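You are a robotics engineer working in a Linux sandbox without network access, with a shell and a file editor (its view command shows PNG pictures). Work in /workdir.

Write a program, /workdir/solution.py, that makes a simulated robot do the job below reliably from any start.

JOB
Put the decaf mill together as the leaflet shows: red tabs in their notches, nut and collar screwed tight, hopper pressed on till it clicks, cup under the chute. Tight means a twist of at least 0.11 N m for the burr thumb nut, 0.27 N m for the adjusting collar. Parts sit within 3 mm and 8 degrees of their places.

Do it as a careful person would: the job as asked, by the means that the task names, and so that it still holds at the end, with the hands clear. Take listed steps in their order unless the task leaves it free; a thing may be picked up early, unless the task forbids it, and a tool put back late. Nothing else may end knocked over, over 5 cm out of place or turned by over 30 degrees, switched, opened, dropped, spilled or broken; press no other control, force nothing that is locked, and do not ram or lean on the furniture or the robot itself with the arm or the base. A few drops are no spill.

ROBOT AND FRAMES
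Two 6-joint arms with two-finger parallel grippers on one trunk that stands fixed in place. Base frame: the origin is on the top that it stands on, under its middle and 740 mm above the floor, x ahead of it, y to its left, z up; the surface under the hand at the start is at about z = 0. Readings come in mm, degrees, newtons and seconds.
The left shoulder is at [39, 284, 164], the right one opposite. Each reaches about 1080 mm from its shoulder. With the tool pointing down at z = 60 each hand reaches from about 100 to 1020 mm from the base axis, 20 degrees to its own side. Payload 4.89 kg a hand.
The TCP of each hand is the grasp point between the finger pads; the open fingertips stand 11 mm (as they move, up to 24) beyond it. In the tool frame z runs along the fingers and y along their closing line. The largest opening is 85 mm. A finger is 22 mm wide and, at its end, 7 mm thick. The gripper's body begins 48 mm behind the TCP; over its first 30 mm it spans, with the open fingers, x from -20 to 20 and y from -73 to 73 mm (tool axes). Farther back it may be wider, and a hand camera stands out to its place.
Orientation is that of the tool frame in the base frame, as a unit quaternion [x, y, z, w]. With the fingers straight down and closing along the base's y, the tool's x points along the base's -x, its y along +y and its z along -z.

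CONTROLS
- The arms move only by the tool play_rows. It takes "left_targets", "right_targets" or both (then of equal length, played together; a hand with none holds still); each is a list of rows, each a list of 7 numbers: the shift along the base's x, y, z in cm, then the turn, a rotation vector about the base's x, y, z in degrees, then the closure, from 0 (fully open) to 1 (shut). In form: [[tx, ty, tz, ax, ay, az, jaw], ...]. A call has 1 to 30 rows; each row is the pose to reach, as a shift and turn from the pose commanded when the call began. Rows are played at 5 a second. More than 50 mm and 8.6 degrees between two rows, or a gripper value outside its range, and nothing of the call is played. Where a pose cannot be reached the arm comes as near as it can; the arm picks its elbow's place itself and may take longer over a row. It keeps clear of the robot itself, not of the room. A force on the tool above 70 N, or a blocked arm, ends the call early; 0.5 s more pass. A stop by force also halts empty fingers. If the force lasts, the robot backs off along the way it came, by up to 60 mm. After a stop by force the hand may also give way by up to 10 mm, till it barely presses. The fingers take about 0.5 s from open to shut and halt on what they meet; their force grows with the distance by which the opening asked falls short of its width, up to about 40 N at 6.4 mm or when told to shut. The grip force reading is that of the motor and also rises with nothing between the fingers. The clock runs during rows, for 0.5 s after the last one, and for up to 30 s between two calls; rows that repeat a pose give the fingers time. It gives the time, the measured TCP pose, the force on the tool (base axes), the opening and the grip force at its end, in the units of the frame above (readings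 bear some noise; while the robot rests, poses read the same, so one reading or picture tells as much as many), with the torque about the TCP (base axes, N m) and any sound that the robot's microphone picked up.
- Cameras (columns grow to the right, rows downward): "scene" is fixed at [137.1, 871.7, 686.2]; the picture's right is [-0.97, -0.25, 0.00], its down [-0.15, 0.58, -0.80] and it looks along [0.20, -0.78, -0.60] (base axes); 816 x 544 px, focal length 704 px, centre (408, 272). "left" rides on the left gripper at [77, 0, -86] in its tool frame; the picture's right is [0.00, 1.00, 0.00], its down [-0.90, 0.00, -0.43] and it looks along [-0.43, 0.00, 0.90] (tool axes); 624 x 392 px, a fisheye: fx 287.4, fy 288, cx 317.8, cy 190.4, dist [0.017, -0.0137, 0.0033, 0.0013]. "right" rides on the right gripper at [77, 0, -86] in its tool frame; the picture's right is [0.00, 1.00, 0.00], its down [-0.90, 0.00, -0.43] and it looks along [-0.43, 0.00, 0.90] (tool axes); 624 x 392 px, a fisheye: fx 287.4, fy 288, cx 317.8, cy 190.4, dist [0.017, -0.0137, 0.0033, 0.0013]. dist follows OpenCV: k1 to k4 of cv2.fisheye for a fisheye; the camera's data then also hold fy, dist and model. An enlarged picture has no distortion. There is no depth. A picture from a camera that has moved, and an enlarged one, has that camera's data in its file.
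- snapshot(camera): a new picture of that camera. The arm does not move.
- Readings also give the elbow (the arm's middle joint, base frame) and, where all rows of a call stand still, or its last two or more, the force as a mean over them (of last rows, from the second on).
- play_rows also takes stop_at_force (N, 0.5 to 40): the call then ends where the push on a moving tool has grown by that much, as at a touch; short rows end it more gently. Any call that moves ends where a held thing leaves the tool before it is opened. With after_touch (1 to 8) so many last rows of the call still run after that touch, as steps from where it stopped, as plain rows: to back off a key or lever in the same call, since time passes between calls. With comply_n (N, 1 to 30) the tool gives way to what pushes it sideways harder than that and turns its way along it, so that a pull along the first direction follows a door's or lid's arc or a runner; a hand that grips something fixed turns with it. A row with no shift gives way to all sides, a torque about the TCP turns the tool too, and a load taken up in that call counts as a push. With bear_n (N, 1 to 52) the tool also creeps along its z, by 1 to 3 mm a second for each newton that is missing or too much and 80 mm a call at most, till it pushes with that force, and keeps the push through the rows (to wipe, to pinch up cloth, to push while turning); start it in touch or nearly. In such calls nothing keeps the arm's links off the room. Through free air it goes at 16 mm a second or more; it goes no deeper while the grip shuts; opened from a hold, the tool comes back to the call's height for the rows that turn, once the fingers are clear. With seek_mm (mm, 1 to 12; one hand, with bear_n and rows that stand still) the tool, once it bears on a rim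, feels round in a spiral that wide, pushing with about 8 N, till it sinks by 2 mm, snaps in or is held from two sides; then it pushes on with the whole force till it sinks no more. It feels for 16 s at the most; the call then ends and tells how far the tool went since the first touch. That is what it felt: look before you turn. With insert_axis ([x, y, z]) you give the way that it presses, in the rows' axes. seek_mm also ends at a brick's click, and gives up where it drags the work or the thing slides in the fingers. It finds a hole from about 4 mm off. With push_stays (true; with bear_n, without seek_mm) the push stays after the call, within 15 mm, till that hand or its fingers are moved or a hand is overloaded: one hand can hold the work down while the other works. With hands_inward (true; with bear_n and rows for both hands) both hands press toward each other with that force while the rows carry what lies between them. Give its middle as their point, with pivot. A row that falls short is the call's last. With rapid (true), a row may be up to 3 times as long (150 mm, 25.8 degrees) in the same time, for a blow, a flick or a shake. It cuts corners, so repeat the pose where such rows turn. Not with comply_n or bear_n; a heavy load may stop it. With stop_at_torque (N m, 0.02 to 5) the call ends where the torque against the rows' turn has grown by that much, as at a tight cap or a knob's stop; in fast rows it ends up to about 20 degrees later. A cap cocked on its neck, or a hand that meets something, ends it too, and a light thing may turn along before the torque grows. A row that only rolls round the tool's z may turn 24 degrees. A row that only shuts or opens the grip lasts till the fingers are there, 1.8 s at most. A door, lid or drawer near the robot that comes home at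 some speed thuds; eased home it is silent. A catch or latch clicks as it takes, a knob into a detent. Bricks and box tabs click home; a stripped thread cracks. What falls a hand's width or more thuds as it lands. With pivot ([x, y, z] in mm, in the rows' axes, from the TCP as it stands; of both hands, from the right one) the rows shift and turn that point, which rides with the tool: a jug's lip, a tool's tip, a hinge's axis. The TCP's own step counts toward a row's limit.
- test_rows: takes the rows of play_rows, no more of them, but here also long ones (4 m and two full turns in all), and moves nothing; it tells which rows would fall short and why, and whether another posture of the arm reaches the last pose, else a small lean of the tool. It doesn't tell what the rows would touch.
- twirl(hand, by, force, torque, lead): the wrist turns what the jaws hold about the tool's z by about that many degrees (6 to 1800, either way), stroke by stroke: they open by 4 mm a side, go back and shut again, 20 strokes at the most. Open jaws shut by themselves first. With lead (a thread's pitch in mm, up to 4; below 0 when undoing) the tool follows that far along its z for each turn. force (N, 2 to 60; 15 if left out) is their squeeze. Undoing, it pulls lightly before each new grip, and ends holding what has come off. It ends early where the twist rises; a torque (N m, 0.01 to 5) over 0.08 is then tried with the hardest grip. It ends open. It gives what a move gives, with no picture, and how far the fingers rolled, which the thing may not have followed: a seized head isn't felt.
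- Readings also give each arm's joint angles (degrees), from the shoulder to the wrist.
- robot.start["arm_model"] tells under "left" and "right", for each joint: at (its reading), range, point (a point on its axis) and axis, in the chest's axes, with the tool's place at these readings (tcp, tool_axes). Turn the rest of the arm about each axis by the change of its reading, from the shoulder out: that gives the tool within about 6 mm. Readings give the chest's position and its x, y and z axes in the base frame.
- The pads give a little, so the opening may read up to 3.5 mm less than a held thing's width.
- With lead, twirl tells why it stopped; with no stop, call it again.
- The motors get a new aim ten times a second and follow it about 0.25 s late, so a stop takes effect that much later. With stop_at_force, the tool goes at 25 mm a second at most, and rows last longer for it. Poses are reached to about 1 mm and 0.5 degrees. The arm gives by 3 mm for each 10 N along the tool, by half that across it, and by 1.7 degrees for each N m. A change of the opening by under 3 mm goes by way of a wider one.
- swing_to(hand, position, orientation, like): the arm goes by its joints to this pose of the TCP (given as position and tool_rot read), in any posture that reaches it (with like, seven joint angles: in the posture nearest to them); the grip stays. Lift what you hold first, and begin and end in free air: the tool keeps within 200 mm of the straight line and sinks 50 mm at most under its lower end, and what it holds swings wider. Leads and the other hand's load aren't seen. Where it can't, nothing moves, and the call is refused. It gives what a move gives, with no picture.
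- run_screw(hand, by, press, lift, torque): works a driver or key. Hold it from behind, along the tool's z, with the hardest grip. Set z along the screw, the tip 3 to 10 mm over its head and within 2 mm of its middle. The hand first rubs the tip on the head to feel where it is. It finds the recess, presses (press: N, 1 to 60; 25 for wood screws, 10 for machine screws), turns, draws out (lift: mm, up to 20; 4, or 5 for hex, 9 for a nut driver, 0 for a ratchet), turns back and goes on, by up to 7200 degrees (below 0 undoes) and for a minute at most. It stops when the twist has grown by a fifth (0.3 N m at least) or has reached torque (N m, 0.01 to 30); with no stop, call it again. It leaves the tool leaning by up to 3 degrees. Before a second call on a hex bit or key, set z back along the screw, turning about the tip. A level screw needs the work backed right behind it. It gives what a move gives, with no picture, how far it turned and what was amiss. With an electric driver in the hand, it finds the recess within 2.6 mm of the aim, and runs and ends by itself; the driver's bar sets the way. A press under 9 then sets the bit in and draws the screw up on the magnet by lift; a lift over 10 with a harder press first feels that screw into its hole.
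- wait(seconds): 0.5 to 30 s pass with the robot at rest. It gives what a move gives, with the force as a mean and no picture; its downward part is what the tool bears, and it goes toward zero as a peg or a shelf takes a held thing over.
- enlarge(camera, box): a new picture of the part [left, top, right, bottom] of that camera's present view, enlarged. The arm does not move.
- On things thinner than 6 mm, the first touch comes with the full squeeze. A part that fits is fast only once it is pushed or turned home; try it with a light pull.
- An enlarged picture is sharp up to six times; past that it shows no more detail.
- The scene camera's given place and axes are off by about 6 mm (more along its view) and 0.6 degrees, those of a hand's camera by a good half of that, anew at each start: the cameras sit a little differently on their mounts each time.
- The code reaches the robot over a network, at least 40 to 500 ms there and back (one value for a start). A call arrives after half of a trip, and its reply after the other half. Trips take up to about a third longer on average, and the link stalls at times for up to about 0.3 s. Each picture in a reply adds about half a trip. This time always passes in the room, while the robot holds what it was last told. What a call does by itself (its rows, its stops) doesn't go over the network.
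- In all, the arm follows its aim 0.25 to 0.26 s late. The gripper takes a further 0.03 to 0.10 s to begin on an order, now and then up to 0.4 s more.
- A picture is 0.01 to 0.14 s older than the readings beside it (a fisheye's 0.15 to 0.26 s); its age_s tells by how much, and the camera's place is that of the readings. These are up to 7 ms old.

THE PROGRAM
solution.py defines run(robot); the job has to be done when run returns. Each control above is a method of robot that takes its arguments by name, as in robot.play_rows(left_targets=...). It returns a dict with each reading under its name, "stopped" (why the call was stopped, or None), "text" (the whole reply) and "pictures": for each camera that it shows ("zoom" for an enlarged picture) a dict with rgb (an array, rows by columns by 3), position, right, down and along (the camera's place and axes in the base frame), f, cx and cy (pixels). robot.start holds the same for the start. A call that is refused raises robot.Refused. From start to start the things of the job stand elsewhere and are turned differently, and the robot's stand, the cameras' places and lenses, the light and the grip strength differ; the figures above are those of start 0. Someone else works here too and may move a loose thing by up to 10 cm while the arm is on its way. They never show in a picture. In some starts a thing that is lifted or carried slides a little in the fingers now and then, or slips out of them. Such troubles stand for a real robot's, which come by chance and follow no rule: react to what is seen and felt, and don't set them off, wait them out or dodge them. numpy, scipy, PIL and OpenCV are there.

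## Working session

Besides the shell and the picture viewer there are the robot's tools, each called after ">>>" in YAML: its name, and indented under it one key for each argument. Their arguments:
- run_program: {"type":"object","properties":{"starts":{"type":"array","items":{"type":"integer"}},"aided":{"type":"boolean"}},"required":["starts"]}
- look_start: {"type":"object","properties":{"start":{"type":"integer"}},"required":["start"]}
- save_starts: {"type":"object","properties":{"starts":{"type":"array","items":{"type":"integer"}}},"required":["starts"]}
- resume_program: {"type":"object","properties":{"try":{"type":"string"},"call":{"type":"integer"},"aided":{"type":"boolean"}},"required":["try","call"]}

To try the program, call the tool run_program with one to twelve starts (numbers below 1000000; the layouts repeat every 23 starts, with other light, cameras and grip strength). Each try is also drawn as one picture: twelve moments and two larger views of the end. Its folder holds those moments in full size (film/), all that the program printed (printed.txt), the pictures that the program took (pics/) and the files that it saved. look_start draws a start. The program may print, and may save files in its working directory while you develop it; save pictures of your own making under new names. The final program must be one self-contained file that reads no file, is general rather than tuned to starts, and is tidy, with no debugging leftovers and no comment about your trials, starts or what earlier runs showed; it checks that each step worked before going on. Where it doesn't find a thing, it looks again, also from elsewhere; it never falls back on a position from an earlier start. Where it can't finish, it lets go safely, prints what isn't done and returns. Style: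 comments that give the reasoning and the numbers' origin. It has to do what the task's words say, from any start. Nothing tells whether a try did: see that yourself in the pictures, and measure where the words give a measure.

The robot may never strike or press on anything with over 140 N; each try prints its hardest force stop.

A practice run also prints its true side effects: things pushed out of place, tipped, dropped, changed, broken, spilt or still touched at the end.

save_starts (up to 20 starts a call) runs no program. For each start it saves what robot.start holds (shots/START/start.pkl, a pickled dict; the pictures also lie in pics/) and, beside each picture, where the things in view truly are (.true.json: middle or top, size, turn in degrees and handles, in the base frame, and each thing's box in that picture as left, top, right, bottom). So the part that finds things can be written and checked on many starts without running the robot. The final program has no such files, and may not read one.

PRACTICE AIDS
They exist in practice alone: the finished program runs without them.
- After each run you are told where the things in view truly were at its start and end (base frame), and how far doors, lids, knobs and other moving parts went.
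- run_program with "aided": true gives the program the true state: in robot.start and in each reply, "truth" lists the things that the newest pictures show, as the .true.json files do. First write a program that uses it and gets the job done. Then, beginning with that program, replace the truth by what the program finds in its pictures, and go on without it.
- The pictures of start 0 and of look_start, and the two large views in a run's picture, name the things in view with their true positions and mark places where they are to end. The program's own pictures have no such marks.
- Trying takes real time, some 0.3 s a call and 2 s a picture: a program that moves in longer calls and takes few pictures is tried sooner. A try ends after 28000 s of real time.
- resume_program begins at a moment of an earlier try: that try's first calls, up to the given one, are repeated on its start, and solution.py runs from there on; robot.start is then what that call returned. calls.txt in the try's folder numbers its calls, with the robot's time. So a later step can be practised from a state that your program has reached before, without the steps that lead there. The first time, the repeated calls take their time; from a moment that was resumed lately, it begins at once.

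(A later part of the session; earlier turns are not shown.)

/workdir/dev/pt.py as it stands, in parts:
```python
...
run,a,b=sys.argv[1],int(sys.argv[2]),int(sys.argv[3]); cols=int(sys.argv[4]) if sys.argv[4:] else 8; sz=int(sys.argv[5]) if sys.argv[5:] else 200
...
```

```bash
cd /workdir; cat dev/flip.py; cat /tmp/plans.py | head -30; cat dev/trace.py; cat dev/tl.py; cat dev/ridge.py; ls runs/040_start2350; tail -30 runs/040_start2350/calls.txt
```

```text
# practice: parts are first put on their heads, then the job has to right them
_seen=Tracing.seen
def seen(s,r):
    _seen(s,r); t=TR['truth'].get(TR.get('part'))
    if t and abs(t['tilt']-TR.get('last',-9))>1: TR['last']=t['tilt']; log('   ~ true',TR['part'],t['centre'],'tilt',t['tilt'])
Tracing.seen=seen
def turns(R0,axis,name):
    level=swing(R0[:,1],R0[:,1]*[1,1,0])@R0
    ways=[turn(s*level[:,1])@level for s in range(-110,111,3)]
    ways=[R for R in ways if angle(R[:,2],-Z)<1+(LEAN_OVER if R[2,0]>0 else LEAN_UNDER+8)]
    want=80 if name=='collar' else 180
    R=min(ways,key=lambda R:abs(angle(R@axis,Z)-want)); return R,-abs(angle(R@axis,Z)-want)
def flip(job,name):
    rig,sc=job.rig,job.scene; part=PARTS[name]; TR['part']=name
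    def ways(nm,hand):
        pose=sc.at[nm]; gs=(Job.ways_to_pick_up if angle(pose.axis,Z)>STANDING else Job.ways_to_grip)(job,nm,hand)
        gs=[g for g in gs if abs(g.local.R[2,1])<.1 and abs((pose.R@g.local.R)[2,1])<.2]
        for g in gs: g.merit=turns(pose.R@g.local.R,g.local.R[2],nm)[1]
        return gs
    for k in range(4):
        try:
            if name not in sc.at: sc.seek(name,k>0,False)
            sc.examine(job.hand or 'left',name)
            if angle(sc.at[name].axis,Z)>135: return
            job.ways_to_grip=job.ways_to_pick_up=ways
            try: job.take(name)
            finally: del job.ways_to_grip,job.ways_to_pick_up
            job.lift(); hand=job.hand; held=rig.held[hand][1]; R=turns(rig.tool(hand).R,held.axis,name)[0]
            goal=job.free_spot(Pose(part.shape.resting(R@held.axis).p-R@held.p,R),part.shape.span)
            rig.travel(hand,goal.shifted(16*Z),[goal]); rig.line(hand,goal.shifted(-8*Z),2,stop_at_force=3); pose=rig.tool(hand)@held; job.let_go()
            t=TR['truth'][name]
            if t['tilt']>135: return
            ax=unit(pose.axis*[1,1,0])*np.sin(np.radians(t['tilt']))+Z*np.cos(np.radians(t['tilt']))
            sc.note(name,part.shape.resting(ax).shifted(sc.on_ground(np.array([t['centre']]))[0]))
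        except Trouble as e: log('##### flipping failed',e); job.recover()
def run_flip(self):
    rig,sc=self.rig,self.scene
    plan=min(PLANS,key=lambda pl:norm(rig.tool('left').p[:2]-pl[0]))[1]; log('##### plan',plan)
    for name in plan:
        self.failed=[]; flip(self,name); log('##### FLIPPED',name,TR['truth'][name]['tilt']); t0=TR['truth'][name]['tilt']; TR['tries']=0
        sc.forget(name); self.unsure=True; ok=self.persist(name); log('##### RESULT',name,ok); print(name,t0,'->',TR['truth'][name]['tilt'],ok,TR['tries'])
    for h in HANDS: rig.withdraw(h)
Job.run=run_flip
_mount2=Job.mount
def mount2(self,name):
    self.handled=True
    if TR['truth'][name]['tilt']<30 and name!='cup' or TR['tries']>7: return True
    TR['tries']+=1; return _mount2(self,name)
Job.mount=mount2
PLANS=[((601.3, 199.0), ['collar', 'sweeper']), ((471.8, 54.5), ['collar', 'lid']), ((478.2, 293.6), ['cone', 'collar']), ((650.3, 341.1), ['hopper', 'cup']), ((552.7, 323.3), ['ring', 'collar']), ((519.2, 212.1), ['lid', 'cup']), ((578.2, 452.9), ['sweeper', 'hopper']), ((527.4, 191.2), ['collar', 'cone'])]


import pickle,os,json,glob,sys,time,functools,traceback
np.set_printoptions(precision=1,suppress=True,linewidth=200)
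SHORT={'decaf mill':'mill','grounds sweeper':'sweeper','cone burr':'cone','burr thumb nut':'nut','ring burr':'ring','adjusting collar':'collar','hopper seal':'seal','small hopper':'hopper','small hopper lid':'lid','grounds cup':'cup','mill leaflet':'leaflet','mill parts board':'b1','mill fittings board':'b2'}
TR=dict(n=0,depth=0,truth={},stack=[],keep=[],clock=0,job=None)
LOG=open('log.txt','w')
def log(*a): print(f"{TR['n']:4d} {TR['clock']:6.1f} "+'  '*TR['depth']+' '.join(map(str,a)),file=LOG,flush=True)
def flat(o):
    if isinstance(o,Pose): return ('P',o.p,o.R)
    if isinstance(o,Block): return ('B',flat(o.local),o.half,o.bore)
    if isinstance(o,Grasp): return ('G',flat(vars(o)))
    if isinstance(o,dict): return {k:flat(v) for k,v in o.items() if k!='rgb'}
    if isinstance(o,list): return [flat(v) for v in o]
    if isinstance(o,tuple): return ('T',[flat(v) for v in o])
    return o
def unflat(o):
    if isinstance(o,tuple):
        if o[0]=='P': return Pose(o[1],o[2])
        if o[0]=='T': return tuple(unflat(v) for v in o[1])
        if o[0]=='G': g=Grasp.__new__(Grasp); vars(g).update(unflat(o[1])); return g
        b=Block.__new__(Block); b.local,b.half,b.bore=unflat(o[1]),o[2],(-np.inf if o[3] is True else None if o[3] is False else o[3]); return b
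    if isinstance(o,dict): return {k:unflat(v) for k,v in o.items()}
    if isinstance(o,list): return [unflat(v) for v in o]
    return o
class Tracing:
    def __init__(s,robot): s.r,s.start,s.Refused=robot,robot.start,robot.Refused; s.seen(robot.start)
    def seen(s,r):
        TR['clock']=r.get('clock',TR['clock'])
        for t in r.get('truth') or []:
            if t['name'] in SHORT:
                n=SHORT[t['name']]; o=TR['truth'].get(n); j=TR['job']
                if o and j and norm(np.subtract(o['centre'],t['centre']))>5 and not (n==TR.get('part') and j.handled): log('!! MOVED',n,o['centre'],'->',t['centre'],'since',o['n'])
                TR['truth'][n]=dict(t,n=TR['n'])
    def __getattr__(s,k):
        f=getattr(s.r,k)
        def g(**a):
            try: r=f(**a)
            except s.Refused as e: log('!! REFUSED',k,e); raise
            TR['n']+=1; s.seen(r)
            if k=='test_rows': log('. test',r['text'][:300].replace('\n',' | '))
            elif k!='enlarge' and not(k=='wait' and a['seconds']==.5 and not r.get('heard') and not r['stopped']):
                h='left' if 'left_targets' in a or a.get('hand')=='left' else 'right' if k!='wait' else (TR['job'].hand or 'right')
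                rows=a.get(h+'_targets',[]); opt={x:y for x,y in a.items() if 'targets' not in x and x not in('hand','insert_axis')}
                ex=[l for l in r['text'].split('\n') if not l.startswith(('left_','right_','chest','clock','truth','stopped','pictures','The ')) and l.strip() and 'joints allow' not in l and 'head pan' not in l]
                log('.',k[:5],h[0],len(rows),opt or '','p',np.array(r[h+'_position']),'F',np.array(r[h+'_force']),'gap',r[h+'_finger_gap'],'STOP '+r['stopped'] if r['stopped'] else '',' | '.join(ex)[:260])
            return r
        return g
def versus(name,pose):
    t=TR['truth'].get(name)
    s=f'{name} foot {pose.p} tilt {angle(pose.axis,Z):.1f}'
    if name=='mill':
        s=f'mill {pose.p} head {heading(pose.R[:,0]):.1f}'
        return s+(f" err {(pose([34,0,0])-t['centre'])[:2]} dyaw {wrap(heading(pose.R[:,0])-t['yaw']+90):.1f}" if t else '')
    if t: s+=f" err {pose(PARTS[name].middle)-t['centre']} truetilt {t['tilt']} age {TR['n']-t['n']}"+(f" dyaw {wrap(heading(pose.R[:,1])-t['yaw'],180):.1f}" if name=='ring' else '')
    return s
def traced(cls,name,after=None):
    f=getattr(cls,name)
    @functools.wraps(f)
    def g(self,*a,**k):
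        log('>',name,*[x for x in a if isinstance(x,(str,int,float,bool,np.integer))]); TR['depth']+=1; TR['stack'].append(name); t=time.process_time()
        try:
            r=f(self,*a,**k)
            if after: log('=',after(self,r,*a),f'[{time.process_time()-t:.1f}s]')
            return r
        except Trouble as e: log('!! Trouble',e); raise
        finally: TR['depth']-=1; TR['stack'].pop()
    setattr(cls,name,g)
_fit=fit
def fit(pictures,shape,*a,**k):
    r=_fit(pictures,shape,*a,**k); TR.setdefault('fits',[]).append((r.support,r.pose)); return r
def fits():
    s=' '.join(f'{x:.2f}' for x,_ in TR.get('fits',[])[-6:]); TR['fits']=[]; return 'sup '+s
_enlarge=Rig.enlarge
def enlarge(self,hand,box):
    p=_enlarge(self,hand,box); j=TR['job']
    TR['keep'].append(dict(n=TR['n'],why='/'.join(TR['stack']),part=TR.get('part'),jpg=cv2.imencode('.jpg',p.rgb[:,:,::-1],[1,96])[1],hand=hand,stated=flat(p.stated),f=p.f,centre=p.centre,mounts=flat(p.mounts),tool=flat(p.tool),gap=p.gap,
        joints={h:self.joints(h) for h in HANDS},held=flat(self.held[hand]),mill=flat(j.scene.mill),at=flat(j.scene.at),fitted=list(j.scene.fitted),truth=dict(TR['truth'])))
    log('. zoom',hand[0],len(TR['keep'])-1); return p
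Rig.enlarge=enlarge
def held_text(j):
    n,h=j.rig.held[j.hand]; return f'held {h.p} axis {h.axis*100} | '+versus(n,j.rig.tool(j.hand)@h)
traced(Scene,'seek')
traced(Job,'holds',lambda j,r:r)
traced(Job,'goes_in',lambda j,r,n:f'{r} foot {j.foot()}')
traced(Scene,'survey',lambda s,r,*a:'\n'.join([versus('mill',s.mill)+f' boards {len(s.boards)} chances {[p.p for p in r]}']+[' '*24+versus(n,p) for n,p in s.at.items()]))
traced(Scene,'calibrate',lambda s,r,h:f'mount {s.rig.mounts[h].p} {turn_of(s.rig.mounts[h].R)*10}/10 '+versus('mill',s.mill)+' '+fits())
traced(Scene,'examine',lambda s,r,h,n:versus(n,s.at[n])+' '+fits())
traced(Scene,'confirm',lambda s,r,h,n,p:versus(n,s.at[n])+' '+fits())
traced(Scene,'look_at_mill',lambda s,r,h:versus('mill',s.mill)+' '+fits())
traced(Scene,'look_at_holder',lambda s,r,h:versus('mill',s.mill)+' '+fits())
traced(Rig,'allows',lambda s,r,*a:r)
traced(Scene,'inspect',lambda s,r,h,n:f'{r} '+' '.join(f'{x:.2f}:{(s.place_of(n).inverse()@p).p}/{angle(p.axis,Z):.1f}' for x,p in TR['fits'][-1:])+fits()[:0]+' true '+versus(n,s.place_of(n)))
traced(Scene,'find_on_mill',lambda s,r,n:(versus(n,r[0]) if r else 'none')+' '+fits())
_persist=Job.persist
Job.persist=lambda j,n:n in j.scene.fitted or _persist(j,n)
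traced(Job,'choose_grasp',lambda j,g,*a:f'{g.hand} local {g.local.p} lean {angle(g.local.axis,-Z):.0f} merit {g.merit:.1f}')
traced(Job,'take',lambda j,r,n:held_text(j))
traced(Job,'look_in_hand',lambda j,r:held_text(j)+' '+fits())
traced(Job,'lower',lambda j,r,*a:f'{r} foot {j.foot()}')
traced(Job,'press',lambda j,r,*a:f'foot {j.foot()}')
traced(Job,'drive_home',lambda j,r,*a:f'foot {j.foot()} latched {j.rig.latched}')
traced(Job,'serve',lambda j,r,*a:f'foot {j.foot()}')
for _n in('lift','let_go','set_down','set_in','recover','click_again'): traced(Job,_n)
for _n in('make_way','withdraw'): traced(Rig,_n)
_mount=Job.mount
def mount(self,name):
    TR['part']=name; tag=f"{name}{TR['n']}"
    if 'rig' in vars(self) and TR['n']:
        pickle.dump(flat(dict(job={k:v for k,v in vars(self).items() if k not in('rig','scene')},scene={k:v for k,v in {**vars(self.scene),'first_look':[]}.items() if k!='rig'},
            rig={k:v for k,v in vars(self.rig).items() if k not in('robot','now','random')},n=TR['n'],truth=TR['truth'])),open(f'cp_{tag}.pkl','wb'))
    log('=====',tag); return _mount(self,name)
Job.mount=mount
RESUME=None
def run(robot):
    robot=Tracing(robot)
    if RESUME:
        d=unflat(pickle.load(open(RESUME,'rb'))); job=Job.__new__(Job); vars(job).update(d['job']); rig=job.rig=Rig.__new__(Rig); rig.at_rest=False; rig.latched='hopper' in d['scene']['fitted']; vars(rig).update(d['rig'])
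        rig.robot,rig.now,rig.random=robot,robot.start,np.random.default_rng(0); sc=job.scene=Scene.__new__(Scene); vars(sc).update(d['scene']); sc.rig=rig; TR['n']=d['n']; TR['truth']={**d['truth'],**TR['truth']}
    else: job=Job(robot)
    TR['job']=job
    try: job.run()
    except BaseException: log(traceback.format_exc()); raise
    finally: pickle.dump(TR['keep'],open('keep.pkl','wb')); log('END')
import sys,glob,json,pickle,time,os,gc
for f in sorted(glob.glob('/workdir/src/[1-7]*.py')): exec(compile(open(f).read(),f,'exec'))
np.set_printoptions(precision=2,suppress=True,linewidth=190)
_t=open('/workdir/dev/trace.py').read(); exec(_t[_t.index('def flat'):_t.index('class Tracing')])
_l=open('/workdir/dev/lib.py').read(); exec(_l[_l.index('def draw'):_l.index('def solve_dims')])
class K:
    def __init__(s,d,i): vars(s).update(d); s.i=i; s.mill=unflat(s.mill); s.at=unflat(s.at); s.held=unflat(s.held); s._p=None
    @property
    def pic(s):
        if s._p is None:
            st=unflat(s.stated); s._p=Picture(dict(rgb=cv2.imdecode(s.jpg,1)[:,:,::-1].copy(),position=st.p,right=st.R[:,0],down=st.R[:,1],along=st.R[:,2],f=s.f,cx=s.centre[0]+.5,cy=s.centre[1]+.5),s.hand,unflat(s.mounts),unflat(s.tool),s.gap)
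        return s._p
def load(run): return [K(d,i) for i,d in enumerate(pickle.load(open(f'/workdir/runs/{run}/keep.pkl','rb')))]
def label(im,t): cv2.putText(im,t,(3,14),0,.5,(255,255,0),1); return im
class FakeRobot:
    start=pickle.load(open('/workdir/shots/14/start.pkl','rb'))
exec(open('/workdir/dev/tl.py').read())
ims=[]
for run in ['031_start100','031_start107','031_start109','031_start111','031_start114','029_start63']:
    ks=load(run); i=next(k.i for k in ks if 'look_at_holder' in k.why); k=ks[i]; mill=ks[i+1].mill; p=k.pic
    # orthophoto at the ridge's top
    S=5; xs=np.arange(40,135,1/S); ys=np.arange(-45,45,1/S)
    for z in (20,):
        P=mill(np.stack([*np.meshgrid(xs,ys),np.full((len(ys),len(xs)),z)],-1))
        im=np.clip(sample(p.rgb,p.project(P)[0]).astype(float)*2.8,0,255).astype(np.uint8)[:,:,::-1].copy()
        for r,c in((26.9,(0,255,0)),):
            for a in range(0,360,6): cv2.circle(im,(int((82+r*np.cos(np.radians(a))-40)*S),int((45+r*np.sin(np.radians(a)))*S)),1,c,-1)
        cv2.line(im,(42*S,0),(42*S,450),(0,0,255),1); ims.append(label(im,run))
cv2.imwrite('/workdir/view/a.jpg',np.vstack([np.hstack(ims[:3]),np.hstack(ims[3:])]))
calls.txt
film
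film.png
pics
printed.txt
solution.py
385 807.6 s wait
386 807.8 s enlarge
387 809.1 s play_rows
388 810.0 s play_rows
389 812.9 s play_rows
390 813.8 s play_rows
391 815.3 s play_rows
392 816.4 s play_rows
393 818.3 s play_rows
394 824.1 s play_rows
395 825.2 s wait
396 825.4 s enlarge
397 825.7 s enlarge
398 828.2 s play_rows
399 829.4 s wait
400 829.6 s enlarge
401 832.7 s play_rows
402 835.1 s play_rows
403 837.8 s play_rows
404 838.7 s play_rows
405 841.1 s play_rows
406 842.4 s play_rows
407 843.9 s play_rows
408 845.2 s play_rows
409 846.2 s play_rows
410 847.9 s play_rows
411 849.1 s wait
412 849.3 s enlarge
413 854.6 s play_rows
414 856.3 s play_rows
```

View /workdir/runs/040_start2350/film.png

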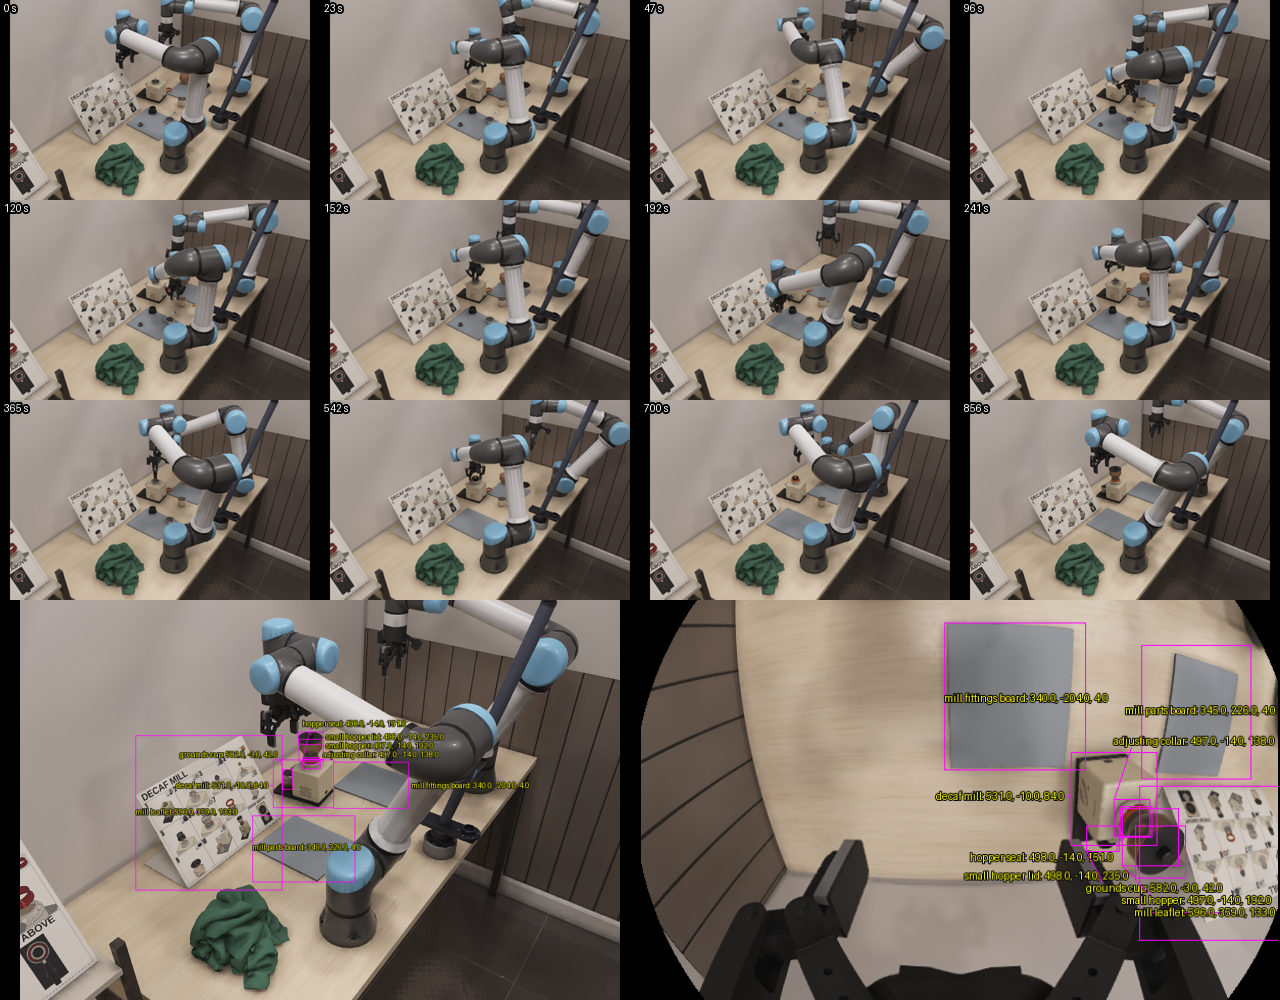

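```bash
cd /workdir; cat runs/040_start2350/printed.txt; ls runs/040_start2350/pics | tail -16; sed -n 370,400p runs/040_start2350/calls.txt; cat dev/pt.py; python3 - <<'P'
import cv2,glob,numpy as np
ims=[]
for run in ('040_start2350','040_start2365'):
    fs=sorted(glob.glob(f'runs/{run}/pics/*zoom*.png'))[-6:]
    print(fs)
    row=[]
    for f in fs:
        im=cv2.imread(f); print(im.shape); im=cv2.resize(im,(420,420)); im=(255*(im/255.)**0.65).astype(np.uint8); cv2.putText(im,f[-14:],(3,14),0,.5,(255,255,0),1); row.append(im)
    ims+= [np.hstack(row[:3]),np.hstack(row[3:])]
cv2.imwrite('view/a.jpg',np.vstack(ims))
P
```

```text
grounds sweeper: in place
cone burr: in place
burr thumb nut: in place
ring burr: in place
adjusting collar: in place
hopper seal: in place
small hopper: in place
small hopper lid: in place
grounds cup: in place
The mill is put together.
419_zoom.json
419_zoom.png
422_zoom.json
422_zoom.png
426_zoom.json
426_zoom.png
432_zoom.json
432_zoom.png
443_zoom.json
443_zoom.png
444_zoom.json
444_zoom.png
447_zoom.json
447_zoom.png
459_zoom.json
459_zoom.png
370 780.2 s play_rows
371 781.8 s play_rows
372 782.9 s wait
373 783.1 s enlarge
374 787.2 s play_rows
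375 788.3 s wait
376 788.5 s enlarge
377 790.8 s play_rows
378 793.9 s play_rows
379 795.0 s wait
380 795.2 s enlarge
381 801.8 s play_rows
382 802.9 s play_rows
383 803.0 s test_rows
384 806.5 s play_rows
385 807.6 s wait
386 807.8 s enlarge
387 809.1 s play_rows
388 810.0 s play_rows
389 812.9 s play_rows
390 813.8 s play_rows
391 815.3 s play_rows
392 816.4 s play_rows
393 818.3 s play_rows
394 824.1 s play_rows
395 825.2 s wait
396 825.4 s enlarge
397 825.7 s enlarge
398 828.2 s play_rows
399 829.4 s wait
400 829.6 s enlarge
# pt.py run first last [cols size]: contact sheet of a tidy run's pictures
import sys,glob,cv2,numpy as np,os
run,a,b=sys.argv[1],int(sys.argv[2]),int(sys.argv[3]); cols=int(sys.argv[4]) if sys.argv[4:] else 8; sz=int(sys.argv[5]) if sys.argv[5:] else 200
fs=sorted(glob.glob(f'/workdir/runs/{run}/pics/*zoom.png'),key=lambda f:int(os.path.basename(f).split('_')[0])); ims=[]
for k,f in list(enumerate(fs))[a:b]:
    im=cv2.resize(cv2.imread(f),(sz,sz),interpolation=cv2.INTER_AREA); cv2.putText(im,f'{k}',(3,14),0,.5,(255,255,0),1); ims.append(im)
ims+=[ims[0]*0]*(-len(ims)%cols); cv2.imwrite('/workdir/view/a.jpg',np.vstack([np.hstack(ims[i:i+cols]) for i in range(0,len(ims),cols)]),[1,90]); print(len(fs))
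['runs/040_start2350/pics/426_zoom.png', 'runs/040_start2350/pics/432_zoom.png', 'runs/040_start2350/pics/443_zoom.png', 'runs/040_start2350/pics/444_zoom.png', 'runs/040_start2350/pics/447_zoom.png', 'runs/040_start2350/pics/459_zoom.png']
(624, 624, 3)
(624, 624, 3)
(624, 624, 3)
(624, 624, 3)
(624, 624, 3)
(624, 624, 3)
['runs/040_start2365/pics/550_zoom.png', 'runs/040_start2365/pics/556_zoom.png', 'runs/040_start2365/pics/564_zoom.png', 'runs/040_start2365/pics/565_zoom.png', 'runs/040_start2365/pics/570_zoom.png', 'runs/040_start2365/pics/583_zoom.png']
(624, 624, 3)
(624, 624, 3)
(624, 624, 3)
(624, 624, 3)
(624, 624, 3)
(624, 624, 3)
```

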